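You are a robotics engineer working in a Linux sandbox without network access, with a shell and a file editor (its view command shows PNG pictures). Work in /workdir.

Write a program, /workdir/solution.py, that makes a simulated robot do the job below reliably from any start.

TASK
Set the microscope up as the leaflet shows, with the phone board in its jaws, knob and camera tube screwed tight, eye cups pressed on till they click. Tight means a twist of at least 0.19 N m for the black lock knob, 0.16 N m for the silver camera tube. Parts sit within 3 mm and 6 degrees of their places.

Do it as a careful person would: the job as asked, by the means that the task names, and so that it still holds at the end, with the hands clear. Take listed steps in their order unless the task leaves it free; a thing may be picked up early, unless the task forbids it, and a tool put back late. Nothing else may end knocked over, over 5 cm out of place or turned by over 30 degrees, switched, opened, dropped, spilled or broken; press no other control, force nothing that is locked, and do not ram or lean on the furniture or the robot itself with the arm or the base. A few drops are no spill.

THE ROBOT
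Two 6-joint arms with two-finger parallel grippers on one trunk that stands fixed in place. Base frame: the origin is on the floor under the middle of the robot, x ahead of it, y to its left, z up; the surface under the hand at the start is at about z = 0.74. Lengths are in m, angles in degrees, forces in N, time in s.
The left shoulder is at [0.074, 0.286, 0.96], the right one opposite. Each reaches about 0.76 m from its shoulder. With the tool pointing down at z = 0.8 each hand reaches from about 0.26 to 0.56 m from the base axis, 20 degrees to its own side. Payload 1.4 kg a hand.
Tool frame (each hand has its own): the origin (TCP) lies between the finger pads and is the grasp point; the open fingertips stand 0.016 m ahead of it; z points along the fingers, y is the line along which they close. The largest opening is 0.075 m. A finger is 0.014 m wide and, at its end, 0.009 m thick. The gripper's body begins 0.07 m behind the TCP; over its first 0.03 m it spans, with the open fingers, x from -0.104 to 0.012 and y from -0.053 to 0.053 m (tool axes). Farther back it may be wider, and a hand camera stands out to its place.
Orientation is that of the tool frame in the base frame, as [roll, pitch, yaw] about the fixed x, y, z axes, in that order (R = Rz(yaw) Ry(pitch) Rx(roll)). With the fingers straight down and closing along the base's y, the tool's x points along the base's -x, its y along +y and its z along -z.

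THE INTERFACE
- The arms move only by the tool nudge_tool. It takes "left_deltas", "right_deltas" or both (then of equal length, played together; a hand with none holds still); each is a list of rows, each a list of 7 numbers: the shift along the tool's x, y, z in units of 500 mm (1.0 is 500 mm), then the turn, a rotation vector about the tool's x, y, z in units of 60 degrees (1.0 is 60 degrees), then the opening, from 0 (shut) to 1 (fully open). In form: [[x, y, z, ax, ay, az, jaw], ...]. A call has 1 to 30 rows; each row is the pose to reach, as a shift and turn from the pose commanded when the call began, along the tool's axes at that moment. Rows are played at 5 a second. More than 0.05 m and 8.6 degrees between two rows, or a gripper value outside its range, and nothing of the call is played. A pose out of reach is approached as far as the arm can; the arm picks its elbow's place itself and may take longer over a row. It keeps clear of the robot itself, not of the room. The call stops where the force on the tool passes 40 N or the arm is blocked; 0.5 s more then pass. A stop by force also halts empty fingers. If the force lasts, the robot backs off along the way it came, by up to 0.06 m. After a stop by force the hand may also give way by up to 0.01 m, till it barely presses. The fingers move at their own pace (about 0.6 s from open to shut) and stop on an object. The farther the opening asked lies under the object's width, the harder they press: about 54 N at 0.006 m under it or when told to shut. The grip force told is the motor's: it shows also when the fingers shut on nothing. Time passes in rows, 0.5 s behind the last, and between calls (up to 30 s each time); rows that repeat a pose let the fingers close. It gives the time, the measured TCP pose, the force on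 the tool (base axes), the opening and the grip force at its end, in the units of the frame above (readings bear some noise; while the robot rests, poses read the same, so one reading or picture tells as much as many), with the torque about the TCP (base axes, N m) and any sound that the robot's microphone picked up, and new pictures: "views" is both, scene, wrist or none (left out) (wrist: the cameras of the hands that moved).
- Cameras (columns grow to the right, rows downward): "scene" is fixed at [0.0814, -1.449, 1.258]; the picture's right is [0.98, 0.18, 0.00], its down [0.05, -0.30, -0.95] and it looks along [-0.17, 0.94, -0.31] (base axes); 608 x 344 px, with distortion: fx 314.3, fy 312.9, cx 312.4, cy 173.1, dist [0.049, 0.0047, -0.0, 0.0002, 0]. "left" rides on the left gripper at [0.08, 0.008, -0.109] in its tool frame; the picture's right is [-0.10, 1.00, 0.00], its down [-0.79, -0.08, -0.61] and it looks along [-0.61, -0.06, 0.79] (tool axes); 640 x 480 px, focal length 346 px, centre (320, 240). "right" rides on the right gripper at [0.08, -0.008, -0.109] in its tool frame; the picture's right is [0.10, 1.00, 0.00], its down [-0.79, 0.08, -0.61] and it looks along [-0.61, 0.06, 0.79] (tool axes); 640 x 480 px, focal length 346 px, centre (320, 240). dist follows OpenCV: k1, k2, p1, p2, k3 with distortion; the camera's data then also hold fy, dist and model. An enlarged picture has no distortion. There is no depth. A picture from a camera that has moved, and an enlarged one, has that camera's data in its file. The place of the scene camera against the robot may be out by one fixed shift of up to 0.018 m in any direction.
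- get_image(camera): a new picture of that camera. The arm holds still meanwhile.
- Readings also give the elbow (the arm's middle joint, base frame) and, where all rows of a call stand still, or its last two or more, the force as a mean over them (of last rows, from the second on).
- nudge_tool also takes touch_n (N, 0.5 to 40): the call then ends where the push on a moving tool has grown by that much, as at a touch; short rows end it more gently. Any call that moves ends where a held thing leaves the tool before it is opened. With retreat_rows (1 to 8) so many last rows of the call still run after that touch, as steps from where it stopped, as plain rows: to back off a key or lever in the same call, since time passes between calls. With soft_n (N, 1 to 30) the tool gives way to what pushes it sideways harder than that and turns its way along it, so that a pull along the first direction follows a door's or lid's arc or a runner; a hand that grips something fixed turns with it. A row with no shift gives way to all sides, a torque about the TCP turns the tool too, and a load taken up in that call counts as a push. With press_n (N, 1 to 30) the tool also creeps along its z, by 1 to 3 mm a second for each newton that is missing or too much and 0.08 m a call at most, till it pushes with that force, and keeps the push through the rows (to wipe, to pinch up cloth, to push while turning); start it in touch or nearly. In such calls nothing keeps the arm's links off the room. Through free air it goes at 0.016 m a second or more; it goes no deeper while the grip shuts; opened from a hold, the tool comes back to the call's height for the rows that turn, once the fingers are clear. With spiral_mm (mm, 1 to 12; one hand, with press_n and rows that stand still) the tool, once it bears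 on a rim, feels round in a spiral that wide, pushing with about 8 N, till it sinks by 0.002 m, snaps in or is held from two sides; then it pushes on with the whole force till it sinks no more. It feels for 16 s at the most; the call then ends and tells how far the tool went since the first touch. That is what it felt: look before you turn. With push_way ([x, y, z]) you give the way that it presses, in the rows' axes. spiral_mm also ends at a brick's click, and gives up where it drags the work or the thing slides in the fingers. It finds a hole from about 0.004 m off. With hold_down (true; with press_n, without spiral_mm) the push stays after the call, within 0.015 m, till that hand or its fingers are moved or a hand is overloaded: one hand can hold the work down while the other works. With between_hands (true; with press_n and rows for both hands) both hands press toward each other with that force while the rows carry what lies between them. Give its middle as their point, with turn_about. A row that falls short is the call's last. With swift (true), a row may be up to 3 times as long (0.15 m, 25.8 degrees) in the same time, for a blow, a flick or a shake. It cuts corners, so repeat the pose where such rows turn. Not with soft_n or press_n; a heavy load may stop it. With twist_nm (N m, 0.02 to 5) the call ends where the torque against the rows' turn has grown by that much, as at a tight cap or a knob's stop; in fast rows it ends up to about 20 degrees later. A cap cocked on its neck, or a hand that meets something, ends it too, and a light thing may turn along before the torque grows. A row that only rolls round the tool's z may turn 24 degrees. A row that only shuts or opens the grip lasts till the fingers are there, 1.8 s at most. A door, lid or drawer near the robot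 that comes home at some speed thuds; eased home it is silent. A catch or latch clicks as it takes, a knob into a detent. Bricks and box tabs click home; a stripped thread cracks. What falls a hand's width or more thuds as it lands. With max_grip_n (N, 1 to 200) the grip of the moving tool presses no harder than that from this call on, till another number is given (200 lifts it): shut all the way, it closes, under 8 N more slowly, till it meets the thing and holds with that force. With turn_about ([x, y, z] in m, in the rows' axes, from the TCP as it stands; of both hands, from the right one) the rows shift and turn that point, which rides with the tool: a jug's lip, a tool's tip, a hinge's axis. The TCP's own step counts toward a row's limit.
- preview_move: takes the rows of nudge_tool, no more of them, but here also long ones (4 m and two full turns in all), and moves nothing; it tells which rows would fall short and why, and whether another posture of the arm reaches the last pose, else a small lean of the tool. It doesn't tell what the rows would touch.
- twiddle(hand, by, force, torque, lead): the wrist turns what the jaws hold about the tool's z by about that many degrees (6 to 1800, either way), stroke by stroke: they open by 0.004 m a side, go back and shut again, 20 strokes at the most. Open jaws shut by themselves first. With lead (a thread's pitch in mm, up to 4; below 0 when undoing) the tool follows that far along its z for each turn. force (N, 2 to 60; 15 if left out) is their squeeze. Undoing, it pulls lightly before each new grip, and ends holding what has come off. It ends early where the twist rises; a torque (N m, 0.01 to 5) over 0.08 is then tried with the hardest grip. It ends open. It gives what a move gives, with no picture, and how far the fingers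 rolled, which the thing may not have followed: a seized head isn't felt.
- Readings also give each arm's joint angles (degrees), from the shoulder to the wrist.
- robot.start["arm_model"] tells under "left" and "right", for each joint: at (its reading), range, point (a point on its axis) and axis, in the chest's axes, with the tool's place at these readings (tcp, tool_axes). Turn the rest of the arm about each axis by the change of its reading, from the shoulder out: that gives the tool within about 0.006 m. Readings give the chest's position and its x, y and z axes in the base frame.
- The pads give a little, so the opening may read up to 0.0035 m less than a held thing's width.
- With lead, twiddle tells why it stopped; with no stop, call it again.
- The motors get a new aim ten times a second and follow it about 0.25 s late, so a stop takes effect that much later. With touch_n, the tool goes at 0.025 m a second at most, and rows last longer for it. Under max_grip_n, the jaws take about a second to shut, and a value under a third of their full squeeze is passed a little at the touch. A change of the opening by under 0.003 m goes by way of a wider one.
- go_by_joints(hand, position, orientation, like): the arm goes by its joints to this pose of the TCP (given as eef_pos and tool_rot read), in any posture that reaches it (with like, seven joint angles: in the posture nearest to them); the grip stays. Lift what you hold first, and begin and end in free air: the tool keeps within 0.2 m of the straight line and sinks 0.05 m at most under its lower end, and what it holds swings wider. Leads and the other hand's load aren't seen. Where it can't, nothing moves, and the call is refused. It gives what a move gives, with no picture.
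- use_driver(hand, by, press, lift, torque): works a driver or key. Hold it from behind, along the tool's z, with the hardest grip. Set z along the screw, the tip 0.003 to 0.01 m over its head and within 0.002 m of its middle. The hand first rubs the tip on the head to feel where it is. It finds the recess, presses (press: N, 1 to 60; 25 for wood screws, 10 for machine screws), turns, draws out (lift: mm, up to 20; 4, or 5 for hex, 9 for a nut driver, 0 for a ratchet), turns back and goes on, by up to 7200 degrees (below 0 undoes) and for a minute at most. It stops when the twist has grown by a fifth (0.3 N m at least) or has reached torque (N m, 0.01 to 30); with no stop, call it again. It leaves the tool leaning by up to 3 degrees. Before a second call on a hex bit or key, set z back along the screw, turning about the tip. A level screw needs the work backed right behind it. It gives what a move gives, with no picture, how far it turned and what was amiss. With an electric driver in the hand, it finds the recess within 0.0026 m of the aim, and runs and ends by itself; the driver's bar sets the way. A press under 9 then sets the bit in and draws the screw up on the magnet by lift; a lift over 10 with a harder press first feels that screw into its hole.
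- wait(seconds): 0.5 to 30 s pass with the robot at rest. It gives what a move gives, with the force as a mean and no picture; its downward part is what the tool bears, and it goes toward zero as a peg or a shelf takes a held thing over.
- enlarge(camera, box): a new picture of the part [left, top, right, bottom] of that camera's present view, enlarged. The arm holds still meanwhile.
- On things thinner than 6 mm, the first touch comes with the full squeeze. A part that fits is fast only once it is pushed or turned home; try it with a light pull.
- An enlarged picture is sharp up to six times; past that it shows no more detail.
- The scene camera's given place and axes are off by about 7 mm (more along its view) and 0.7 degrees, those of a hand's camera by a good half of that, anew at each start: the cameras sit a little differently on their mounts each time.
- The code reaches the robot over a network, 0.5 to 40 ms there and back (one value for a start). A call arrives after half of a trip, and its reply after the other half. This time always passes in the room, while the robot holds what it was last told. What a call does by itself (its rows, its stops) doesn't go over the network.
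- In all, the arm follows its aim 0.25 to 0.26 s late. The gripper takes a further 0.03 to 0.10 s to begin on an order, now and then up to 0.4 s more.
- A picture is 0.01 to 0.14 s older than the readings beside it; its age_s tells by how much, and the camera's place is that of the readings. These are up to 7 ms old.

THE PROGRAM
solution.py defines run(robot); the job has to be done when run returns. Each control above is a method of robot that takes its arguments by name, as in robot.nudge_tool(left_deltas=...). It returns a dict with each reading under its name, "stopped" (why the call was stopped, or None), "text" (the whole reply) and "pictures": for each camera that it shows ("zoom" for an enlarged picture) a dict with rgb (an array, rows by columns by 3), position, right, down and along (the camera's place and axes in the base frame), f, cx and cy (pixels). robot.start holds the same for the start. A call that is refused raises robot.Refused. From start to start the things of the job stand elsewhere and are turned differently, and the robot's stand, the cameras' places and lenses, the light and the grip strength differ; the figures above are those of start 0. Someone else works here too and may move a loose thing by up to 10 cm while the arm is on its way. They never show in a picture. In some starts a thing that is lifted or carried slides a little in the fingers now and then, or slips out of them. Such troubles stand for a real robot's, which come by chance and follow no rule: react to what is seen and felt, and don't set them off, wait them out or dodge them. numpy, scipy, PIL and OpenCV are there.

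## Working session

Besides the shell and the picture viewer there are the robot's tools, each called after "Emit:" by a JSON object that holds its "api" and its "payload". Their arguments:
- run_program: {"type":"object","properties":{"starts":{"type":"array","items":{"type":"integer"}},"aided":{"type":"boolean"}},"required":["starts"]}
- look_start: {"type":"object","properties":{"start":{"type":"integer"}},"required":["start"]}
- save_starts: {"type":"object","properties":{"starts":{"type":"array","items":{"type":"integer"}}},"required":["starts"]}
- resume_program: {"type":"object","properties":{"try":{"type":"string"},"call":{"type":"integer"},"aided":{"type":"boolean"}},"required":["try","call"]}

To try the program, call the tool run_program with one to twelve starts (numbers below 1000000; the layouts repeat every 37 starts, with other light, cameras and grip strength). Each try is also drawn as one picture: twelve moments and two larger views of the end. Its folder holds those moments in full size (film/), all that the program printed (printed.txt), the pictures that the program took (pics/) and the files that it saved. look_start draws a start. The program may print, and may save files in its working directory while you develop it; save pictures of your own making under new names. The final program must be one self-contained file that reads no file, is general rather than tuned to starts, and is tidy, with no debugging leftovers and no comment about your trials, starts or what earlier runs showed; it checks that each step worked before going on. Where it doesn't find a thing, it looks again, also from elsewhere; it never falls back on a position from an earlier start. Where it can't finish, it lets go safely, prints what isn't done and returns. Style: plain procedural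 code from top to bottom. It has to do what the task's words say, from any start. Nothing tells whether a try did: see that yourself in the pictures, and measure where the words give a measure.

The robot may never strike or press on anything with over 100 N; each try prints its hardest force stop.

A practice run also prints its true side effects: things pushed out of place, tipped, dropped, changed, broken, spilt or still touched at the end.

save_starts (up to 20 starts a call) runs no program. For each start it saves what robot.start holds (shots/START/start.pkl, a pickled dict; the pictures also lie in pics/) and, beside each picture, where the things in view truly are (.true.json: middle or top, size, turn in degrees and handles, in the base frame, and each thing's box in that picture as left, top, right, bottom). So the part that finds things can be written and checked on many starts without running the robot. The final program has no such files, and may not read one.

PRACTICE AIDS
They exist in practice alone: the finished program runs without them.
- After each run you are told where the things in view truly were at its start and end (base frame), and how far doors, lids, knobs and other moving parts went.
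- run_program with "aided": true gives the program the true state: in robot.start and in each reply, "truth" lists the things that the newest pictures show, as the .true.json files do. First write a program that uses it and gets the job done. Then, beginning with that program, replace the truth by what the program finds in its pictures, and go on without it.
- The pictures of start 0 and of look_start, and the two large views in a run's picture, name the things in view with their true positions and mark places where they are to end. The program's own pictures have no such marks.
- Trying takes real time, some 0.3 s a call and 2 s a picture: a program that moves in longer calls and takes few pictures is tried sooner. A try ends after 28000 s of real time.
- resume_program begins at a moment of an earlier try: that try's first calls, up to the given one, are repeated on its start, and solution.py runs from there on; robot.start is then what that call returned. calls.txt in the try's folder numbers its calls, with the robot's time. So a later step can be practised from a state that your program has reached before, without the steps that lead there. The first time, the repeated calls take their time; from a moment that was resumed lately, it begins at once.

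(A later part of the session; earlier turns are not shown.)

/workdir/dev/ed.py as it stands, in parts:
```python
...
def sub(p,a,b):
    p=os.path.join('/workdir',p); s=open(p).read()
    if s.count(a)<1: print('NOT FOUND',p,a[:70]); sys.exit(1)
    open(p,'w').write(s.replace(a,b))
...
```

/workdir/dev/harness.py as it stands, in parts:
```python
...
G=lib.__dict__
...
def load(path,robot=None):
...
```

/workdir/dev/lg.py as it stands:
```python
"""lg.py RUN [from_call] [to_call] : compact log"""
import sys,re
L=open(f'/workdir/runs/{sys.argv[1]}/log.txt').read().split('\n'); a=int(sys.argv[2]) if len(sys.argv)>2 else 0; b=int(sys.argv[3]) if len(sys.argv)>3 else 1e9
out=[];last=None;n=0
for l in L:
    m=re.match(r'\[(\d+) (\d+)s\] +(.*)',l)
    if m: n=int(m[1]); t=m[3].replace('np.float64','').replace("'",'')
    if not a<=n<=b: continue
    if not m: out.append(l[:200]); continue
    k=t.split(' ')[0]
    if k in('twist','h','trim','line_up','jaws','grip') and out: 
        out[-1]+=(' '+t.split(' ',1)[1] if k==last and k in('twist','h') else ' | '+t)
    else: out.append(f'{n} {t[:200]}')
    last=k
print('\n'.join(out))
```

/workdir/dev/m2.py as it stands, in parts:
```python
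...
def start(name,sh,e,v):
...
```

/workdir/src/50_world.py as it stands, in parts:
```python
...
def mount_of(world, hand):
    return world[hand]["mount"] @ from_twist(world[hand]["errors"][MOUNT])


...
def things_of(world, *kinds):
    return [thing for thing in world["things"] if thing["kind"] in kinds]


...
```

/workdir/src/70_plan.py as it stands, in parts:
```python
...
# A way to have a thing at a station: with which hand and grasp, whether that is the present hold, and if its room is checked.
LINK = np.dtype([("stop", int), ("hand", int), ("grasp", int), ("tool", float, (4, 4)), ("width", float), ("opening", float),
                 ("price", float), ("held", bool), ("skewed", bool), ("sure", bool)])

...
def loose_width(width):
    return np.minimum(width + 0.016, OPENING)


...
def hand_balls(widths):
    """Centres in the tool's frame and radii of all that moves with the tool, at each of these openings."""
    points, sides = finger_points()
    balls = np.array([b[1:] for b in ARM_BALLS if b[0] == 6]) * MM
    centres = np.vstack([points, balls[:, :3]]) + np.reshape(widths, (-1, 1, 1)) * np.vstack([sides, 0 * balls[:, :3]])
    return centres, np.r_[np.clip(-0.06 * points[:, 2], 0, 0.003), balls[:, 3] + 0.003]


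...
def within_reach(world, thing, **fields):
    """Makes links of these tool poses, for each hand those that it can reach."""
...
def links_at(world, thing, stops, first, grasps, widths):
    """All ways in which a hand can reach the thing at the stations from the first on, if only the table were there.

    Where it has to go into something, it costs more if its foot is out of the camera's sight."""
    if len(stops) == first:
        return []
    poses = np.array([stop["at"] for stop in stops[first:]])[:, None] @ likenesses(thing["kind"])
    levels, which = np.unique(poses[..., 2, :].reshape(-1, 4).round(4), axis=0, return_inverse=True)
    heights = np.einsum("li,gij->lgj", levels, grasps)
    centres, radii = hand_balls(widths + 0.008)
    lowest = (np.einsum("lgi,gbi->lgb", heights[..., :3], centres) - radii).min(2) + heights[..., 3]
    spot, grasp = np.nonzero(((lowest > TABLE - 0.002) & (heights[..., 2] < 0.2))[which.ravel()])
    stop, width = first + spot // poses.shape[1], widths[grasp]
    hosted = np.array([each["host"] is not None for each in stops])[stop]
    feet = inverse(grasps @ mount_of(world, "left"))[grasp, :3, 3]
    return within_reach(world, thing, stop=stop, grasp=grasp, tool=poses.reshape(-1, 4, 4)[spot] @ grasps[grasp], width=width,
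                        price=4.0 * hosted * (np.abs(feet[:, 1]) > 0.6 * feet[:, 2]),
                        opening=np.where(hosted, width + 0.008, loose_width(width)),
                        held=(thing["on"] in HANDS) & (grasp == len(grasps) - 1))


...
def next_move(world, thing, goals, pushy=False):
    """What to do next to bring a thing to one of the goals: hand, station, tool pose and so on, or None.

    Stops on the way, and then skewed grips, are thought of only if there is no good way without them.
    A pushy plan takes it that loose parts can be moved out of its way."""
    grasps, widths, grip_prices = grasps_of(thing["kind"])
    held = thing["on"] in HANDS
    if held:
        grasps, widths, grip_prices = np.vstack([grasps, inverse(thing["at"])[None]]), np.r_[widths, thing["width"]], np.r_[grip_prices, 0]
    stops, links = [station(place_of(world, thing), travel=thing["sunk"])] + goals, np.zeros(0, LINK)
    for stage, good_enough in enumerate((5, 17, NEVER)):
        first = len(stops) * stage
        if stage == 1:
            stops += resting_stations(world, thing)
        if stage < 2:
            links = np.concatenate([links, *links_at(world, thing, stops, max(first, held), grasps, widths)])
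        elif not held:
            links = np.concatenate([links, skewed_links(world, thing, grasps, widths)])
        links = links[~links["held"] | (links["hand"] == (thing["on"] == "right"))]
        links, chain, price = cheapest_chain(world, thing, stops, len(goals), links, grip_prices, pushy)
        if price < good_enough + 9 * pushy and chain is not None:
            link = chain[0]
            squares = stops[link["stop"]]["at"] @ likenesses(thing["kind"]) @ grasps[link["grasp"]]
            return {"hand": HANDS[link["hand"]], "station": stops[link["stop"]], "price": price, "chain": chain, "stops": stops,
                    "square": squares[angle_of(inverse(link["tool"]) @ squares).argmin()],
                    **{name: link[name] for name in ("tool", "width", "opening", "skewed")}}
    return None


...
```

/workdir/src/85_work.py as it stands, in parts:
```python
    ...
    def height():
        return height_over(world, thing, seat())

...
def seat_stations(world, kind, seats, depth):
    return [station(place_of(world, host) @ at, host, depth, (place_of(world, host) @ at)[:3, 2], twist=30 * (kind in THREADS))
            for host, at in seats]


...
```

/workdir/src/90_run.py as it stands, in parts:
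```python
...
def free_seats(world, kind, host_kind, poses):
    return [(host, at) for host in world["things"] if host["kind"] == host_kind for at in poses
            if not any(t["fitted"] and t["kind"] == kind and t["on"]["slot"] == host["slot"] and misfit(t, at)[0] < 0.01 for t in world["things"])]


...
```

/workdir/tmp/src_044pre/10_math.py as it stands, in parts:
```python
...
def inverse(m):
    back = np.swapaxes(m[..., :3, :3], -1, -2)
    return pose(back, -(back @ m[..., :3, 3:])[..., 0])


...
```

```bash
cd /workdir; python dev/lg.py 044_start43 400 452; echo ----; python dev/lg.py 044_start47 | grep -n -a -A40 "STROKE" | cut -c1-220 | head -90
```

```text
405 twist 0.07 0.12
416 STOPPED stopped in row 20 (right hand): the held thing left the tool; the commanded pose is now th
416 follow 0.0 off(world) 19.7 14.5 0.4 ang 55.1 F 0.5 0.7 0.4 | twist -0.04 0.03 0.03 0.00 0.06 0.08 0.08 0.04
426 follow 45.0 off(world) -2.3 -2.3 -1.3 ang 2.5 F 0.8 0.9 -3.1
429 look knob 0.63/1.1 [0.9 -0.1 -2.2 | -0.1 0.2 0.6] err -2.1 -3.1 0.6
430 follow 37.0 off(world) 0.3 0.5 0.0 ang 0.2 F -0.3 -0.8 1.0
431 follow 0.0 off(world) -0.6 1.2 -0.9 ang 0.4 F -0.6 -0.9 -0.8
433 STOPPED stopped in row 20 (right hand): the held thing left the tool; the commanded pose is now th
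433 follow 0.0 off(world) 19.2 14.8 1.0 ang 55.8 F 0.4 0.6 -0.8 | twist -0.03 0.02 0.03 0.01 0.10 0.08 0.06 0.08
443 follow 45.0 off(world) -1.7 -1.4 0.8 ang 2.3 F -0.6 -0.2 -3.1
446 look knob 0.62/1.2 [0.9 -0.3 -2.5 | -0.4 0.2 0.6] err -2.3 -3.3 0.3
447 follow 37.0 off(world) -0.9 -1.3 -0.6 ang 0.1 F 0.4 0.4 1.2
448 follow 0.0 off(world) -1.2 0.0 -0.5 ang 0.5 F -2.9 -2.7 -1.2
450 STOPPED stopped in row 21 (right hand): the held thing left the tool; the commanded pose is now th
450 follow 0.0 off(world) 21.2 11.4 0.6 ang 46.0 F -0.5 -0.3 -0.8 | twist -0.02 0.02 0.05
----
307:419 STROKE right 24 tilt 0
308-422 look knob 0.53/1.1 [0.7 -0.1 -0.3 | -0.3 -0.3 0.3] err -11.2 1.1 -1.1
309-423 follow 37.0 off(world) 0.3 -0.6 0.1 ang 0.3 F 0.7 0.2 1.9
310-424 follow 0.0 off(world) -1.9 -1.4 -3.8 ang 0.9 F -2.9 -2.8 -1.3 | twist 0.08 0.11 0.11 0.06 0.09 0.10 0.08 0.07 0.08 0.11 0.07 0.11
311-498 STOPPED stopped in row 22 (right hand): the held thing left the tool; the commanded pose is now th
312-498 follow 0.0 off(world) 24.6 2.6 0.2 ang 35.8 F -2.6 -1.7 -1.0 | twist -0.11 0.01 0.06 0.06 0.12 0.05 0.05 0.08
313-508 follow 45.0 off(world) -3.6 -1.5 -2.0 ang 2.7 F -5.2 -3.2 -2.1
314-511 look knob 0.59/1.3 [0.6 0.0 -2.6 | 0.7 1.5 -0.6] err -10.0 1.7 0.0
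315-512 follow 37.0 off(world) 0.7 0.4 0.2 ang 0.2 F 0.5 -0.6 1.4
316-513 follow 0.0 off(world) -1.9 -0.1 0.5 ang 0.7 F -4.3 -4.1 -1.8
317-515 STOPPED stopped in row 22 (right hand): the held thing left the tool; the commanded pose is now th
318-515 follow 0.0 off(world) 24.4 -0.1 0.9 ang 23.3 F -0.9 -0.5 -0.2 | twist -0.05 0.00 0.08 0.04 0.11 0.13 0.11 0.16
319-526 follow 45.0 off(world) -3.0 -0.9 -1.0 ang 1.4 F -5.0 -4.0 -2.7
320-529 look knob 0.59/1.1 [0.6 -0.0 -2.6 | 0.0 0.7 0.3] err -9.9 0.8 0.1
321-530 follow 37.0 off(world) -0.1 0.2 0.2 ang 0.2 F 0.7 -0.4 1.6
322-531 follow 0.0 off(world) -0.7 1.2 -1.6 ang 0.5 F -1.8 -1.7 -1.1
323-533 STOPPED stopped in row 22 (right hand): the held thing left the tool; the commanded pose is now th
324-533 follow 0.0 off(world) 24.1 2.9 0.3 ang 32.9 F -3.8 -1.8 -2.8 | twist -0.09 -0.03 0.06 0.04 0.04 0.07 0.10 0.07
325-543 follow 45.0 off(world) -2.8 -0.7 -2.5 ang 5.3 F -4.8 -2.9 -2.3
326-546 look knob 0.59/1.1 [0.3 0.2 -2.4 | 0.3 1.3 -0.4] err -9.8 1.0 0.2
327-547 follow 37.0 off(world) 0.2 0.2 0.5 ang 0.1 F 0.7 -1.3 1.7
328-548 follow 0.0 off(world) 0.2 0.4 0.8 ang 0.8 F -4.1 -3.2 -0.7
329-550 STOPPED stopped in row 22 (right hand): the held thing left the tool; the commanded pose is now th
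330-550 follow 0.0 off(world) 24.2 1.1 1.0 ang 25.8 F -2.3 -0.8 -2.0 | twist -0.07 -0.01 0.04 0.07 0.06 0.14 0.16 0.17
331-561 follow 45.0 off(world) -1.8 -0.2 -1.3 ang 2.4 F -4.3 -3.3 -1.6
332-564 look knob 0.60/1.2 [0.6 0.0 -2.5 | -0.1 1.4 -0.2] err -9.9 0.7 0.1
333-565 follow 37.0 off(world) 0.6 -0.4 -0.3 ang 0.4 F 0.8 0.3 1.2
334-566 follow 0.0 off(world) -1.8 0.8 -1.2 ang 0.6 F -3.9 -2.7 -2.0
335-568 STOPPED stopped in row 22 (right hand): the held thing left the tool; the commanded pose is now th
336-568 follow 0.0 off(world) 24.8 0.6 -0.1 ang 25.1 F -2.3 -0.3 -1.7 | twist -0.04 -0.07 0.07 0.08 0.10 0.11 0.11 0.09
337-579 follow 45.0 off(world) -2.5 0.3 -0.3 ang 1.9 F -5.2 -3.0 -2.1
338-582 look knob 0.59/1.3 [0.4 0.3 -2.3 | 0.6 1.8 -0.8] err -9.7 0.8 0.4
339-583 follow 37.0 off(world) -0.3 -0.5 -0.1 ang 0.1 F 1.2 -0.4 1.6
340-584 follow 0.0 off(world) -1.8 0.8 0.3 ang 0.7 F -3.8 -3.3 -1.3 | twist 0.32 0.32 0.35 0.44 0.70
341-594 follow 45.0 off(world) -0.8 -0.3 -2.5 ang 0.8 F -5.0 -2.4 -2.5
342-595 look knob 0.59/0.9 [0.7 -0.1 -0.8 | -1.1 0.3 -0.0] err -10.9 1.7 -1.1
343-595 STATE s8 after knob
344-595 MOVE body (right, (5.08), 378.6 -333.9 rest 0, tilt, 15, -9.1 11.4 128.3 25.0 82.7 -33.5)
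345-597 look body 0.66/1.1 [0.1 -1.2 -0.3 | 0.2 -0.1 0.0] err -8.3 0.1 0.6
346-598 follow 37.0 off(world) -0.6 -1.5 -0.1 ang 0.4 F -1.0 -1.5 1.5 | jaws 55.7 55.1
347-600 follow 30.0 off(world) 1.0 -0.2 0.4 ang 0.3 F 1.1 0.4 -9.5 | grip (0.65, slid, 1.1)
--
376:639 STROKE right 24 tilt 7
377-644 look tube 0.67/1.5 [0.7 -0.3 -0.3 | -0.6 -0.6 0.2]
378-645 follow 37.0 off(world) -0.7 0.2 0.2 ang 0.3 F 0.6 0.0 1.1 | twist 0.10 0.08 0.09 0.03 0.09
379-674 SHORT ar as the arm can: row 1 (row 1: the arm cant take that pose from this posture; short by 0.0 m and 3.0 degrees) | twist 0.34 0.34 0.38 0.34 0.36 0.32 0.48
380-687 follow 45.0 off(world) -3.5 -6.1 3.3 ang 1.3 F -0.3 0.9 -2.0
381-688 look tube 0.65/0.5 [0.4 0.1 0.4 | -0.0 -0.0 -0.2]
382-688 STATE s10 after tube
383-688 MOVE camera (left, (0.51), 519.1 75.1 rest 0, tilt, 22, 26.3 51.3 75.4 27.8 91.0 6.8)
384-693 look camera 0.74/0.7 [-0.4 0.2 -0.4 | 0.1 0.0 0.1] err -10.1 2.2 0.4
385-694 follow 37.0 off(world) -0.8 1.9 -1.3 ang 0.5 F -6.2 2.3 1.1 | jaws 40.8 54.9
386-696 follow 30.0 off(world) -1.4 -0.5 -3.3 ang 0.4 F -1.4 1.7 -3.5 | grip (0.73, slid, 0.9)
387-697 look camera 0.73/0.5 [0.4 0.1 0.1 | 0.0 0.0 0.0] err -10.4 1.5 1.9
388-697 MOVE camera (left, (0.18), goal, tilt, 23, 57.0 37.7 54.1 60.9 88.1 -1.2) | grip (0.69, slid, 0.9)
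389-699 look base None ; body 0.71/2.4 ; arm 0.63/2.1 ; column None ; tube 0.58/2.3 | line_up miss 2.03
390-706 follow 11.0 off(world) -0.2 0.6 -0.2 ang 0.6 F 4.1 -6.9 2.0 | h 6.8 6.8 6.8
391-707 follow 10.8 off(world) -0.2 1.3 6.1 ang 0.7 F 4.2 -5.4 3.7 | h 0.1 | jaws 52.8 0.1
392-709 follow 45.0 off(world) 0.3 0.7 -1.5 ang 0.2 F 0.0 -0.4 -2.7
393-710 look camera 0.83/1.0 [0.6 -0.5 -0.3 | 0.8 -0.9 -0.1] err -10.1 2.8 0.8
394-710 STATE s11 after camera
395-710 MOVE eyepiece (left, (0.8), 527.4 189.5 rest 0, tilt, 7, 11.3 58.5 60.3 53.7 93.4 44.8)
396-712 look eyepiece 0.77/0.4 [-0.4 -0.5 -0.1 | -0.0 0.0 -0.1] err -9.8 2.1 0.2
397-713 follow 37.0 off(world) 0.6 0.5 0.7 ang 0.3 F 0.1 0.1 0.2 | jaws 28.3 54.7
398-715 follow 30.0 off(world) -3.4 -0.8 -3.2 ang 0.5 F -0.2 -0.4 -2.7 | grip (0.82, slid, 3.8)
399-716 look eyepiece 0.81/0.8 [0.4 0.4 -0.0 | -0.1 0.2 0.0] err -10.5 1.5 2.6
400-716 MOVE eyepiece (left, (0.21), goal, tilt, 25, 74.0 29.2 72.7 60.8 108.6 -33.3) | grip (0.82, slid, 0.5)
401-718 look base 0.81/0.7 err -10.9 1.8 -0.1 ; body 0.52/1.1 ; arm 0.62/1.0 ; column None | line_up miss 1.19
402-723 follow 11.0 off(world) 1.4 1.7 -0.6 ang 0.6 F 0.5 -3.4 1.8 | h 7.8 7.8 7.8
403-724 follow 11.8 off(world) -2.0 1.8 5.3 ang 0.6 F -2.7 -3.0 8.8 | h -0.4 | jaws 41.3 0.1
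404-726 follow 45.0 off(world) 0.7 1.4 -1.5 ang 0.6 F 0.9 -0.4 -3.4
405-727 look eyepiece 0.79/0.5 [-0.0 0.0 -0.1 | 0.5 -0.9 0.0] err -10.0 2.8 0.5
406-727 MOVE eyepiece (right, (0.74), 360.4 30.7 rest 0, tilt, 0, 45.9 58.2 61.3 57.5 89.8 19.9)
407-733 look eyepiece 0.71/0.4 [-0.6 0.2 -0.1 | -0.1 -0.0 0.3] err -11.1 3.0 0.5
408-734 follow 37.0 off(world) 0.2 0.3 -0.2 ang 0.3 F 0.0 0.6 0.8 | jaws 28.2 54.2
409-736 follow 30.0 off(world) -0.3 -1.9 -1.9 ang 0.3 F 0.5 -0.8 -3.0 | grip (0.79, slid, 2.3)
410-737 look eyepiece 0.79/1.1 [-1.1 -0.6 -0.6 | -0.3 0.6 -0.0] err -11.2 2.4 1.5
411-737 MOVE eyepiece (right, (0.15), goal, tilt, 26, 59.5 -13.5 123.0 52.1 111.1 -38.3) | grip (0.78, slid, 0.5)
412-739 look base 0.72/1.1 err -11.1 1.7 -0.1 ; body 0.60/2.1 ; arm 0.55/1.0 ; column None | line_up miss 0.36
413-742 follow 11.0 off(world) -0.1 -0.2 -0.3 ang 0.3 F -0.9 0.5 2.4 | h 8.8 8.8 8.8
414-743 follow 12.8 off(world) -2.7 -1.4 5.1 ang 0.5 F -4.2 0.7 6.9 | h -0.2 | jaws 41.4 0.1
415-745 follow 45.0 off(world) -0.3 -0.7 0.1 ang 0.2 F 2.1 0.0 -1.9
416-746 look eyepiece 0.74/1.0 [0.1 -0.6 -0.3 | 0.7 -1.2 0.1] err -10.0 3.2 0.0
```

```bash
cd /workdir; grep -a -h SOUND runs/04*/log.txt | sed 's/.*SOUND//' | sort | uniq -c | sort -rn | head; ls runs/044_start37/*.pkl | grep -v /v; tail -5 runs/044_start37/log.txt | cut -c1-200; free -m; sed -n 258,280p src/70_plan.py
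cat > dev/mem.py <<'EOF'
import sys; sys.path.insert(0,'/workdir/dev')
from harness import *
import resource, tracemalloc
def rss(): return resource.getrusage(resource.RUSAGE_SELF).ru_maxrss//1024
print('start',rss())
tracemalloc.start()
PEAK={}
def watch(name):
    f=G[name]
    def g(*a,**k):
        base=tracemalloc.get_traced_memory()[0]; tracemalloc.reset_peak()
        r=f(*a,**k); PEAK[name]=max(PEAK.get(name,0),(tracemalloc.get_traced_memory()[1]-base)>>20); return r
    G[name]=g
for n in 'links_at skewed_links room_prices grasps_of resting_stations poses_beside shove_ways'.split(): watch(n)
w=load(sys.argv[1])[1]
for i in eval(sys.argv[2]):
    step=STEPS[i]
    for t in things_of(w,step[0]):
        if not t['fitted']:
            seats=free_seats(w,*step[:3]); t0=time.time()
            m=G['next_move'](w,t,seat_stations(w,step[0],seats,step[3]*MM)); print(step[0],m and m['price'],rss(),PEAK,round(time.time()-t0))
EOF
python dev/mem.py runs/044_start37/s1.pkl [1]
```

```text
     41  ['heard: snap']
      3  ['heard: thud, thud']
      2  ['heard: thud']
runs/044_start37/s0.pkl
runs/044_start37/s1.pkl
runs/044_start37/search53.pkl
runs/044_start37/search62.pkl
runs/044_start37/search70.pkl
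runs/044_start37/search78.pkl
runs/044_start37/search86.pkl
runs/044_start37/search92.pkl
[133 993s]  follow 4.9 off(world) 0.2 -0.8 5.8 ang 0.1 F 1.6 1.4 6.3
[133 993s]  h -0.2
[134 995s]  jaws 57.0 0.1
[135 997s]  follow 45.0 off(world) -0.1 -1.0 -1.8 ang 0.6 F -0.2 0.5 -2.5
[136 1001s]  look jaw 0.80/0.4 [-0.2 0.2 0.0 | 0.0 0.6 0.2] err 0.5 -1.7 -0.4
               total        used        free      shared  buff/cache   available
Mem:            3987         347        3590          13         278        3639
Swap:              0           0           0
    return lowest.min(1) + tools[:, 2, 3] > TABLE + 0.0015


def skewed_links(world, thing, grasps, widths, count=40000):
    """Ways to take a thing that lies awkwardly: the fingers come a little aside or askew, and square it as they shut."""
    shape, at, rng = thing["shape"], place_of(world, thing), np.random.default_rng(0)
    squares = likenesses(thing["kind"])[:, None] @ grasps
    spot, grasp = rng.choice(np.argwhere((at @ squares)[..., 2, 2] < -0.5), count).T
    skews = rng.uniform(-1, 1, (3, count)) * rng.uniform(0.3, 1, (3, count))
    aside, lean, spin = skews * np.array([5, 6, 6] if thing["sunk"] else [5, 28, 35])[:, None]
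    tools = at @ squares[spot, grasp] @ mm(aside, 0, 8) @ turn("x", lean) @ turn("z", spin) @ mm(z=-8)
    free = over_table(tools, widths[grasp] + 0.008)
    links = np.concatenate([np.zeros(0, LINK)] + within_reach(world, thing, grasp=grasp[free], tool=tools[free], width=widths[grasp[free]],
                                                              price=3 + 3 * (skews[:, free] ** 2).sum(0), skewed=True))
    links = links[rng.permutation(len(links))[:5000]]
    tools, margin = inverse(at) @ links["tool"], rng.uniform(3, 6, len(links))
    x, y, z = np.moveaxis(apply(inverse(tools), shape["skin"]), -1, 0) / MM
    between = (z < 19) & (x < 9) & (x > np.interp(z, *np.array(FINGER_STEPS)[::-1, :2].T) - 3)
    low, high = y.min(1, initial=0, where=between), y.max(1, initial=0, where=between)
    tools = tools @ mm(y=(low + high) / 2)
    links["tool"], links["opening"] = at @ tools, np.maximum((high - low) * MM, links["width"]) + 2 * margin * MM
    links["price"] += 6 / margin
    return links[(links["opening"] <= OPENING) & (own_room(shape, tools, links["opening"], (0, 0.015)) > 0.0025)]
start 82
jaw 1.2905894695099192 128 {'grasps_of': 39, 'links_at': 20, 'room_prices': 6} 1
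jaw 3.145298673533116 128 {'grasps_of': 39, 'links_at': 20, 'room_prices': 6} 1
```

```bash
cd /workdir; ls runs/044_start37 | grep -v '^v[0-9]' | head -30; cat runs/044_start37/printed.txt | tail; tail -3 runs/044_start37/calls.txt; python dev/lg.py 044_start37 100 140 | cut -c1-200; dmesg 2>/dev/null | tail -5; cat /sys/fs/cgroup/memory.events /sys/fs/cgroup/memory.max /sys/fs/cgroup/memory.peak 2>/dev/null
```

```text
calls.txt
film
film.png
log.txt
pics
printed.txt
s0.pkl
s1.pkl
search53.pkl
search62.pkl
search70.pkl
search78.pkl
search86.pkl
search92.pkl
solution.py
134 392.9 s nudge_tool
135 395.5 s nudge_tool
136 396.5 s nudge_tool
100 grip (0.77, slid, 1.6)
100 look plate 0.76/1.0 [0.5 0.1 0.4 | 0.3 0.3 -0.0] err 0.7 -4.1 0.3
100 MOVE plate (right, (0.88), goal, tilt, 23, 40.5 57.2 74.4 65.9 105.7 -44.2) | grip (0.78, slid, 1.1)
103 look base 0.79/1.8 err 1.3 -2.3 -0.0 | line_up miss 0.45
107 follow 8.2 off(world) -0.3 -1.4 8.5 ang 0.4 F -2.2 -1.2 5.7 | h 2.5 2.5 2.5
108 follow 17.7 off(world) -0.8 0.1 -1.5 ang 0.1 F 3.4 3.2 -2.1 | grip (0.79, slid, 1.1)
109 look base 0.80/1.8 err 1.2 -2.2 0.0 | line_up miss 0.15
113 follow 8.2 off(world) -0.5 -1.1 5.4 ang 0.4 F -2.4 -2.1 4.5 | h -0.5 -0.5 -0.5 | jaws 67.1 0.1
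115 follow 45.0 off(world) 1.4 1.1 -0.8 ang 0.1 F -0.3 0.1 -2.0
116 look plate 0.92/0.8 [-0.4 -0.2 1.1 | -0.2 -0.0 0.0] err 0.2 -1.9 1.2
116 STATE s1 after plate
116 MOVE jaw (right, (1.29), 248.2 -189.4 rest 0, tilt, 0, 32.7 20.7 135.2 25.5 89.1 -10.4)
118 look jaw 0.66/0.4 [-0.5 -0.3 -0.0 | -0.0 0.1 -0.2] err 0.2 -3.2 0.8
119 follow 37.0 off(world) 1.0 1.5 0.8 ang 0.2 F 1.0 0.3 2.7 | jaws 44.9 53.7
121 follow 30.0 off(world) -0.3 0.1 0.3 ang 0.2 F 0.1 -0.4 -3.0 | grip (0.77, slid, 1.0)
122 look jaw 0.76/1.0 [-0.6 0.1 -0.1 | 0.2 1.1 0.2] err 0.7 -2.7 0.8
122 MOVE jaw (right, (0.25), goal, tilt, 1, 38.7 45.4 85.6 50.9 89.8 -47.8) | grip (0.78, slid, 0.4)
124 look base 0.80/1.0 err 1.0 -1.8 -0.0 ; plate 0.94/0.6 | line_up miss 1.00
131 follow 11.0 off(world) -1.6 0.4 12.1 ang 0.4 F 2.8 3.5 10.7 | h 8.1
131 work_in
132 follow 0.0 off(world) 0.2 -1.0 -7.3 ang 0.1 F 3.0 2.8 -1.6 | h 0.9 0.9
133 follow 4.9 off(world) 0.2 -0.8 5.8 ang 0.1 F 1.6 1.4 6.3 | h -0.2 | jaws 57.0 0.1
135 follow 45.0 off(world) -0.1 -1.0 -1.8 ang 0.6 F -0.2 0.5 -2.5
136 look jaw 0.80/0.4 [-0.2 0.2 0.0 | 0.0 0.6 0.2] err 0.5 -1.7 -0.4
```

```bash
cd /workdir; cat > /tmp/m1.py <<'EOF'
exec(open('/workdir/dev/mem.py').read().split("w=load")[0])
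w=load('runs/044_start37/v136.pkl')[1]
for t in things_of(w,'jaw'):
    if t['on'] and t['on']['kind']=='plate': t['fitted']=True
step=STEPS[1]
for t in things_of(w,'jaw'):
    if not t['fitted']:
        seats=free_seats(w,*step[:3]); t0=time.time()
        m=G['next_move'](w,t,seat_stations(w,step[0],seats,step[3]*MM)); print(step[0],m and m['price'],rss(),PEAK,round(time.time()-t0))
EOF
python /tmp/m1.py
```

```text
start 82
jaw 5.931380111327712 400 {'grasps_of': 39, 'links_at': 300, 'room_prices': 3, 'resting_stations': 1} 6
```

```bash
cd /workdir; cp -r src tmp/src_044; python - <<'EOF'
import sys; sys.path.insert(0,'dev')
from ed import *
sub('src/70_plan.py','''    spot, grasp = np.nonzero(((lowest > TABLE - 0.002) & (heights[..., 2] < 0.2))[which.ravel()])
    stop, width = first + spot // poses.shape[1], widths[grasp]
    hosted = np.array([each["host"] is not None for each in stops])[stop]
    feet = inverse(grasps @ mount_of(world, "left"))[grasp, :3, 3]
    return within_reach(world, thing, stop=stop, grasp=grasp, tool=poses.reshape(-1, 4, 4)[spot] @ grasps[grasp], width=width,
                        price=4.0 * hosted * (np.abs(feet[:, 1]) > 0.6 * feet[:, 2]),
                        opening=np.where(hosted, width + 0.008, loose_width(width)),
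                        held=(thing["on"] in HANDS) & (grasp == len(grasps) - 1))
''','''    pairs, links = np.argwhere(((lowest > TABLE - 0.002) & (heights[..., 2] < 0.2))[which.ravel()]), []
    for spot, grasp in (some.T for some in np.array_split(pairs, len(pairs) // 20000 + 1)):
        stop, width = first + spot // poses.shape[1], widths[grasp]
        hosted = np.array([each["host"] is not None for each in stops])[stop]
        feet = inverse(grasps @ mount_of(world, "left"))[grasp, :3, 3]
        links += within_reach(world, thing, stop=stop, grasp=grasp, tool=poses.reshape(-1, 4, 4)[spot] @ grasps[grasp], width=width,
                              price=4.0 * hosted * (np.abs(feet[:, 1]) > 0.6 * feet[:, 2]),
                              opening=np.where(hosted, width + 0.008, loose_width(width)),
                              held=(thing["on"] in HANDS) & (grasp == len(grasps) - 1))
    return links
''')
EOF
cat >> /tmp/m1.py <<'EOF'
EOF
sed -i 's/^for n in .links_at/for n in '"'"'cheapest_chain links_at/' dev/mem.py; grep -n "^for n in" dev/mem.py; python /tmp/m1.py; cat src/50_world.py
```

```text
14:for n in 'cheapest_chain links_at skewed_links room_prices grasps_of resting_stations poses_beside shove_ways'.split(): watch(n)
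start 82
jaw 5.93185466509497 329 {'grasps_of': 39, 'links_at': 234, 'room_prices': 3, 'cheapest_chain': 88, 'resting_stations': 1} 8


# ----------------------------------------------------------------------------------------------
# The world as believed: one Kalman filter over the arms' errors and the poses of all things
# ----------------------------------------------------------------------------------------------

# An arm's share of the filter: joint offsets, the joints' give under weight, errors of the present posture,
# the camera's seat on its mount and the arm's seat on the trunk. Each thing has six slots, in its own axes.
OFFSET, GIVE, DRIFT, MOUNT, SEAT = (slice(k, k + 6) for k in range(0, 30, 6))
ARM_SLOTS = 30
DRIFT_SD = np.radians([0.15, 0.12, 0.12, 0.16, 0.22, 0.25])
LAG = np.array([0.38, 0.5, 0.4, 0.9, 0.8, 0.62])  # degrees by which friction makes each unloaded joint trail its aim
ARM_MEAN = np.radians(np.r_[np.zeros(6), 0, 0.05, 0.06, 0.7, 1.1, 1.0, np.zeros(12), 0, 0, 0, 0, -1, 0])
ARM_SD = np.r_[np.radians([2.2] * 6), np.radians([1e-3, 0.06, 0.06, 0.25, 0.3, 0.3]), DRIFT_SD,
               0.0023, 0.0023, 0.005, np.radians([0.3] * 3), 0.006, 0.005, 0.005, np.radians([0.3, 0.5, 1e-3])]


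def spread_of(across, up, tilt, spin):
    """A covariance from standard deviations in mm and degrees, about a vertical axis."""
    return np.diag(np.r_[np.array([across, across, up]) * MM, np.radians([tilt, tilt, spin])] ** 2)


def upright_spread(shape, at, *sizes):
    """Such a covariance about a thing's middle, in the thing's own axes."""
    to_own = adjoint(inverse(at) @ pose(None, apply(at, shape["middle"])))
    return to_own @ spread_of(*sizes) @ to_own.T


def tool_read(reading, hand):
    return pose(Rotation.from_euler("xyz", reading[hand + "_tool_rot"], degrees=True).as_matrix(), reading[hand + "_eef_pos"])


def camera_read(picture):
    u, _, v = np.linalg.svd(np.array([picture["right"], picture["down"], picture["along"]]).T)
    return pose(u @ v, picture["position"])


def new_world(robot):
    kinds = [*KINDS, *PAIRS]
    things = [{"slot": 2 * ARM_SLOTS + 6 * k, "kind": kind, "shape": shape_of(kind), "at": np.eye(4), "on": None,
               "lost": True, "fitted": False, "sunk": 0.0, "score": 0.0, "shoves": 0, "misses": 0, "left at": [], "confirmed": False}
              for k, kind in enumerate(kinds)]
    world = {"robot": robot, "things": things, "floor": TABLE, "edge": (0.0, 0.0), "right end": 0.0,
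             "clicked": False, "clock": 0.0, "leads": [], "dice": np.random.default_rng(0),
             "spread": np.diag(np.r_[ARM_SD, ARM_SD, np.zeros(6 * len(kinds))] ** 2)}
    for k, hand in enumerate(HANDS):
        tool = tool_read(robot.start, hand)
        q = joints_for(hand, tool)
        world[hand] = {"slot": k * ARM_SLOTS, "errors": ARM_MEAN.copy(), "read": q, "aim": q, "jaw": 1.0,
                       "width": robot.start[hand + "_width"], "load": NO_LOAD, "droop": np.zeros(6), "adrift": True, "failures": [], "lag": LAG.copy(),
                       "mount": inverse(tool) @ camera_read(robot.start["pictures"][hand])}
    return world


def slots(owner, part=slice(0, 6)):
    return slice(owner["slot"] + part.start, owner["slot"] + part.stop)


def joint_errors(world, hand, q):
    """By how many degrees the joints truly stand beyond their readings."""
    arm = world[hand]
    errors = arm["errors"]
    return np.degrees(errors[OFFSET] + errors[DRIFT] + errors[GIVE] * weight_torques(hand, q, arm["load"]))


def true_joints(world, hand):
    return world[hand]["read"] + joint_errors(world, hand, world[hand]["read"])


def seat_of(world, hand):
    """The small motion that takes the arm from where it is built to where it truly is."""
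    return shoulder_of(hand) @ from_twist(world[hand]["errors"][SEAT]) @ inverse(shoulder_of(hand))


def tool_of(world, hand):
    return seat_of(world, hand) @ forward(hand, true_joints(world, hand))


def mount_of(world, hand):
    return world[hand]["mount"] @ from_twist(world[hand]["errors"][MOUNT])


def camera_of(world, hand):
    return tool_of(world, hand) @ mount_of(world, hand)


def place_of(world, thing):
    """The pose in the base frame of a tool, or of a thing, whose own pose is kept relative to what it is on."""
    if thing in HANDS:
        return tool_of(world, thing)
    return place_of(world, thing["on"]) @ thing["at"] if thing["on"] else thing["at"]


def motion_of(world, thing):
    """How a tool or a thing moves, in its own axes, with the filter's values."""
    motion = np.zeros((6, len(world["spread"])))
    if thing in HANDS:
        arm, back = world[thing], inverse(tool_of(world, thing))
        joints = adjoint(back @ seat_of(world, thing)) @ joint_motions(thing, true_joints(world, thing))[0]
        motion[:, slots(arm, SEAT)] = adjoint(back @ shoulder_of(thing))
        motion[:, slots(arm, OFFSET)] = motion[:, slots(arm, DRIFT)] = joints
        motion[:, slots(arm, GIVE)] = joints * weight_torques(thing, arm["read"], arm["load"])
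        return motion
    if thing["on"]:
        motion = adjoint(inverse(thing["at"])) @ motion_of(world, thing["on"])
    motion[:, slots(thing)] = np.eye(6)
    return motion


def camera_motion(world, hand):
    motion = adjoint(inverse(mount_of(world, hand))) @ motion_of(world, hand)
    motion[:, slots(world[hand], MOUNT)] = np.eye(6)
    return motion


def things_of(world, *kinds):
    return [thing for thing in world["things"] if thing["kind"] in kinds]


def present(world, *kinds):
    """The things whose places are known, of all kinds or of these."""
    return [thing for thing in things_of(world, *kinds or KINDS) if not any(t["lost"] for t in stack_under(thing))]


def stack_under(thing):
    """A thing, what it is on, and so on down."""
    return [thing] + (stack_under(thing["on"]) if thing["on"] and thing["on"] not in HANDS else [])


def middle_of(world, thing):
    return apply(place_of(world, thing), thing["shape"]["middle"])


def put_thing(world, thing, at, spread, on=None):
    """Forgets what was known of a thing's pose and begins anew."""
    thing.update(at=at, on=on, lost=False)
    world["spread"][slots(thing)] = world["spread"][:, slots(thing)] = 0
    world["spread"][slots(thing), slots(thing)] = spread


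def hand_over(world, thing, on):
    """From now on a thing rides on this hand or thing, or on none, from where it is believed to be."""
    place, motion = place_of(world, thing), motion_of(world, thing)
    thing.update(on=on, at=inverse(place_of(world, on)) @ place if on else place)
    if on:
        motion -= adjoint(inverse(thing["at"])) @ motion_of(world, on)
    world["spread"][slots(thing)] = motion @ world["spread"]
    world["spread"][:, slots(thing)] = world["spread"] @ motion.T


def suppose(world, thing, at, spread):
    """Takes in that a thing must be near this pose, as far as the spread, in the pose's axes, says."""
    motion = np.zeros((6, len(world["spread"])))
    motion[:, slots(thing)] = np.eye(6)
    before = world["spread"][slots(thing), slots(thing)]
    learn(world, motion, np.linalg.inv(spread), before @ np.linalg.solve(before + spread, to_twist(inverse(thing["at"]) @ at)))


def loosen(world, thing, *sizes):
    """Admits that a thing may have moved by so much."""
    spread = upright_spread(thing["shape"], place_of(world, thing), *sizes)
    world["spread"][slots(thing), slots(thing)] += spread


def note_joints(world, hand, q):
    """Takes over a new reading; the errors of the old posture fade with the distance gone."""
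    arm = world[hand]
    gone = np.abs(q - arm["read"])
    kept = np.exp(-gone.max() / 90) * (1 - 0.25 * np.minimum(gone, 1))
    drift = slots(arm, DRIFT)
    arm["read"] = q
    arm["errors"][DRIFT] *= kept
    world["spread"][drift] *= kept[:, None]
    world["spread"][:, drift] *= kept
    world["spread"][drift, drift] += np.diag((1 - kept ** 2) * DRIFT_SD ** 2)


def learn(world, motion, information, moved):
    """The filter's step for a measured small motion, which already allows for what was known before."""
    spread = world["spread"]
    link = spread @ motion.T
    before = motion @ link
    change = link @ np.linalg.solve(before + np.eye(6) * 1e-12, moved)
    spread -= link @ np.linalg.solve(np.eye(6) + information @ before, information) @ link.T
    world["spread"] = (spread + spread.T) / 2
    for hand in HANDS:
        world[hand]["errors"] += change[slots(world[hand], slice(0, ARM_SLOTS))]
    for thing in world["things"]:
        thing["at"] = thing["at"] @ from_twist(change[slots(thing)])


def scene_of(world, view, things):
    """These things, then the hand that took the picture and the robot's trunk, in the axes of the camera."""
    back, tool = inverse(view["camera"]), inverse(mount_of(world, view["hand"]))
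    return [(thing["shape"], back @ place_of(world, thing)) for thing in things] + \
        [(fingers_at(round(view["width"] / MM * 10)), tool), (palm_shape(), tool), (trunk_shape(), back)]


def in_sight(view, shape, at):
    """The radius in pixels at which a thing shows, or 0."""
    middle = apply(at, shape["middle"])
    size = view["f"] * shape["radius"] / max(middle[2], 0.02)
    return size * (middle[2] > 0.02 and in_frame(view, project(view, middle), -size))


def study(world, view, first=(), others=True):
    """Fits the things in a picture one by one and learns from each; gives the fits by the things' slots."""
    hand, fits = view["hand"], {}
    view["camera"] = camera_of(world, hand)
    things = [t for t in present(world) if in_sight(view, t["shape"], inverse(view["camera"]) @ place_of(world, t))]
    distance = [norm(middle_of(world, t) - view["camera"][:3, 3]) for t in things]
    wanted = [k for k, t in enumerate(things) if t in first]
    rest = [k for k in np.argsort(distance) if others and k not in wanted and distance[k] < 0.5 and
            things[k]["kind"] in LANDMARKS and things[k]["on"] not in HANDS]
    for k in sorted(wanted + rest[:5], key=lambda k: -things[k]["shape"]["radius"]):
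        thing, scene = things[k], scene_of(world, view, things)
        motion = motion_of(world, thing) - adjoint(inverse(scene[k][1])) @ camera_motion(world, hand)
        spread = motion @ world["spread"] @ motion.T + np.eye(6) * 1e-12
        fit = match(view, scene, k, spread)
        if others and k in wanted and belied(fit) and thing["on"] not in HANDS:
            wider = match(view, scene, k, 9 * spread)
            if believable(wider) and wider["fit"] > max(0.55, fit["fit"] + 0.1):
                fit, drift = wider, slots(world[hand], DRIFT)
                world["spread"][drift, drift] += np.diag(3 * DRIFT_SD ** 2)
                loosen(world, thing, *((0.5, 0.5, 0.5, 0.5) if thing["on"] else (5, 0.1, 0.1, 4)))
        fits[thing["slot"]] = fit
        if believable(fit) and (k in wanted or fit["surprise"] < 3.5):
            learn(world, motion, fit["information"], fit["moved"])
            view["camera"] = camera_of(world, hand)
    return fits


def believable(fit):
    return fit is not None and fit["fit"] > 0.45 and fit["surprise"] < 6 and fit["length"] > 50


def belied(fit):
    """Whether enough of a thing's place shows to tell that it is not there."""
    return fit is not None and fit["length"] > 50 and not believable(fit)


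def study_fingers(world, view):
    """The fingers in a picture tell where its camera sits on the hand."""
    hand = view["hand"]
    view["camera"] = camera_of(world, hand)
    scene = scene_of(world, view, [])
    motion = np.zeros((6, len(world["spread"])))
    motion[:, slots(world[hand], MOUNT)] = -adjoint(inverse(scene[0][1]))
    fit = match(view, scene, 0, motion @ world["spread"] @ motion.T, 400)
    if believable(fit):
        learn(world, motion, fit["information"], fit["moved"])
    return fit
```

```bash
cd /workdir; python - <<'EOF'
import sys; sys.path.insert(0,'dev')
from ed import *
sub('src/70_plan.py','''    heights = np.einsum("li,gij->lgj", levels, grasps)
    centres, radii = hand_balls(widths + 0.008)
    lowest = (np.einsum("lgi,gbi->lgb", heights[..., :3], centres) - radii).min(2) + heights[..., 3]
''','''    heights = np.einsum("li,gij->lgj", levels, grasps)
    centres, radii = hand_balls(widths + 0.008)
    lowest = np.array([(np.einsum("gi,gbi->gb", height[:, :3], centres) - radii).min(1) + height[:, 3] for height in heights])
''')
sub('src/70_plan.py','''LINK = np.dtype([("stop", int), ("hand", int), ("grasp", int), ("tool", float, (4, 4)), ("width", float), ("opening", float),
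                 ("price", float), ("held", bool), ("skewed", bool), ("sure", bool)])''','''LINK = np.dtype([("stop", "i4"), ("hand", "i4"), ("grasp", "i4"), ("tool", "f4", (4, 4)), ("width", "f4"), ("opening", "f4"),
                 ("price", float), ("held", bool), ("skewed", bool), ("sure", bool)])''')
sub('src/70_plan.py','''                    **{name: link[name] for name in ("tool", "width", "opening", "skewed")}}''','''                    **{name: link[name].astype(float) for name in ("tool", "width", "opening", "skewed")}}''')
EOF
python /tmp/m1.py; cat src/10_math.py
```

```text
start 82
jaw 5.931858182871756 164 {'grasps_of': 39, 'links_at': 49, 'room_prices': 3, 'cheapest_chain': 50, 'resting_stations': 1} 5
import functools
import itertools

import cv2
import numpy as np
from scipy.spatial import ConvexHull
from scipy.spatial.transform import Rotation

# ----------------------------------------------------------------------------------------------
# Poses (4 x 4 matrices, metres) and the arms' kinematics (degrees)
# ----------------------------------------------------------------------------------------------

MM = 0.001
TABLE = 0.74
UP = np.array([0.0, 0.0, 1.0])
HANDS = ("left", "right")
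SIDE = {"left": 1, "right": -1}
JOINT_LOW = np.array([-100.0, -87.8, 26.0, -87.8, 17.0, -117.8])
JOINT_HIGH = np.array([100.0, 117.8, 174.8, 87.8, 163.0, 117.8])
UPPER_ARM, FOREARM, WRIST_LINK = 0.264, np.array([0.245, 0.0, 0.06]), 0.074
WRIST_TO_TCP = np.array([0.1663, 0.0, -0.044])
NO_LOAD = (0.0, 0.0, 0.0, 0.0)


def norm(v):
    return np.sqrt(np.einsum("...i,...i", v, v))


def unit(v):
    v = np.asarray(v, float)
    return v / np.maximum(norm(v), 1e-12)[..., None]


def pose(rotation=None, place=(0, 0, 0)):
    place = np.asarray(place, float)
    m = np.zeros(np.broadcast_shapes(place.shape[:-1], np.shape(rotation)[:-2]) + (4, 4))
    m[..., :3, :3] = np.eye(3) if rotation is None else rotation
    m[..., :3, 3] = place
    m[..., 3, 3] = 1
    return m


def shift(x=0.0, y=0.0, z=0.0):
    return pose(None, np.stack(np.broadcast_arrays(x, y, z), -1))


def mm(x=0.0, y=0.0, z=0.0):
    return shift(x * MM, y * MM, z * MM)


def crosser(v):
    return np.array([[0, -v[2], v[1]], [v[2], 0, -v[0]], [-v[1], v[0], 0]])


def turn(axis, degrees):
    k = crosser(np.eye(3)["xyz".index(axis)] if isinstance(axis, str) else unit(axis))
    a = np.radians(degrees)[..., None, None]
    return pose(np.eye(3) + np.sin(a) * k + (1 - np.cos(a)) * (k @ k))


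def inverse(m):
    back = np.swapaxes(m[..., :3, :3], -1, -2)
    return pose(back, -(back @ m[..., :3, 3:])[..., 0])


def apply(m, points):
    """Points as one pose, or each of many poses, carries them."""
    place = m[..., :3, 3]
    return np.asarray(points, float) @ np.swapaxes(m[..., :3, :3], -1, -2) + \
        (place[..., None, :] if np.ndim(points) > 1 else place)


def from_twist(twist):
    return pose(cv2.Rodrigues(np.array(twist[3:], float))[0], twist[:3])


def to_twist(m):
    return np.r_[m[:3, 3], Rotation.from_matrix(m[:3, :3]).as_rotvec()]


def adjoint(m):
    """Turns a small motion in the axes of a pose into the same motion in the axes around it."""
    a = np.zeros((6, 6))
    a[:3, :3] = a[3:, 3:] = m[:3, :3]
    a[:3, 3:] = crosser(m[:3, 3]) @ m[:3, :3]
    return a


def angle_of(m):
    return np.degrees(np.arccos(np.clip((m[..., 0, 0] + m[..., 1, 1] + m[..., 2, 2] - 1) / 2, -1, 1)))


def angle_between(a, b):
    return np.degrees(np.arccos(np.clip((unit(a) * unit(b)).sum(-1), -1, 1)))


def heading(m):
    return np.degrees(np.arctan2(m[1, 0], m[0, 0]))


def shoulder_of(hand):
    return shift(0.06, 0.3 * SIDE[hand], 0.96)


def link_frames(hand, q):
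    """The frames of the six links and of the tool, for one or many sets of joint angles."""
    s, q = SIDE[hand], np.moveaxis(np.asarray(q, float), -1, 0)
    steps = (shoulder_of(hand) @ turn("z", -s * q[0]),
             shift(0.02) @ turn("y", q[1]),
             shift(z=UPPER_ARM) @ turn("y", q[2] - 90),
             shift(*FOREARM) @ turn("y", q[3]),
             shift(WRIST_LINK) @ turn("z", s * (q[4] - 90)),
             turn("x", -s * q[5]),
             shift(*WRIST_TO_TCP) @ turn("y", 90))
    frames = [steps[0]]
    for step in steps[1:]:
        frames.append(frames[-1] @ step)
    return frames


def forward(hand, q):
    return link_frames(hand, q)[-1]


def joint_motions(hand, q):
    """The motion that a radian of each joint gives, as columns in the base frame, and the links' frames."""
    s, f = SIDE[hand], np.array(link_frames(hand, q))
    axes = np.array([-s * f[0, :3, 2], f[1, :3, 1], f[2, :3, 1], f[3, :3, 1], s * f[4, :3, 2], -s * f[5, :3, 0]])
    return np.c_[np.cross(f[:6, :3, 3], axes), axes].T, f


def weight_torques(hand, q, load=NO_LOAD):
    """The torques (N m) that the arm's own weight and a load (kg, and its centre in the tool's frame) put on the joints."""
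    motions, f = joint_motions(hand, q)
    masses = ((1, 1.4, f[1:3, :3, 3].mean(0)), (2, 1.0, f[2:4, :3, 3].mean(0)), (3, 0.5, f[4, :3, 3]),
              (5, 0.9, apply(f[6], [-0.04, 0, -0.1])), (5, load[0], apply(f[6], load[1:])))
    return sum((np.arange(6) <= last) * (np.r_[-UP, np.cross(at, -UP)] @ motions) * 9.81 * kg for last, kg, at in masses)


def joints_for(hand, tools):
    """Joint angles for one or many tool poses; a pose out of reach gives a straight elbow."""
    s = SIDE[hand]
    rot = tools[..., :3, :3]
    wrist = tools[..., :3, 3] + rot @ [WRIST_TO_TCP[2], 0, -WRIST_TO_TCP[0]] - shoulder_of(hand)[:3, 3]
    swing = np.arctan2(wrist[..., 1], wrist[..., 0])
    cos, sin = np.cos(swing)[..., None], np.sin(swing)[..., None]
    out = cos * rot[..., 0, :] + sin * rot[..., 1, :]
    across = cos * rot[..., 1, :] - sin * rot[..., 0, :]
    yaw = np.arcsin(np.clip(across[..., 2], -1, 1))
    pitch = (np.arctan2(-rot[..., 2, 2], out[..., 2]) + np.pi / 2) % (2 * np.pi) - np.pi / 2
    roll = np.arctan2(across[..., 0], across[..., 1])
    r = np.hypot(wrist[..., 0], wrist[..., 1]) - 0.02 - WRIST_LINK * np.cos(pitch)
    h = wrist[..., 2] + WRIST_LINK * np.sin(pitch)
    d, a, b = np.maximum(np.hypot(r, h), 1e-3), UPPER_ARM, norm(FOREARM)
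    bend = np.arccos(np.clip((d * d - a * a - b * b) / (2 * a * b), -1, 1))
    shoulder = np.arctan2(r, h) - np.arccos(np.clip((a * a + d * d - b * b) / (2 * a * d), -1, 1))
    elbow = bend + np.arctan2(FOREARM[2], FOREARM[0])
    return np.degrees(np.stack([-s * swing, shoulder, elbow, pitch - shoulder - elbow + np.pi / 2,
                                np.pi / 2 + s * yaw, -s * roll], -1))


def slack_of(q):
    """How many degrees joint angles keep from the arm's limits and from its stretched postures."""
    return np.minimum(q - JOINT_LOW, JOINT_HIGH - q).min(-1)
```

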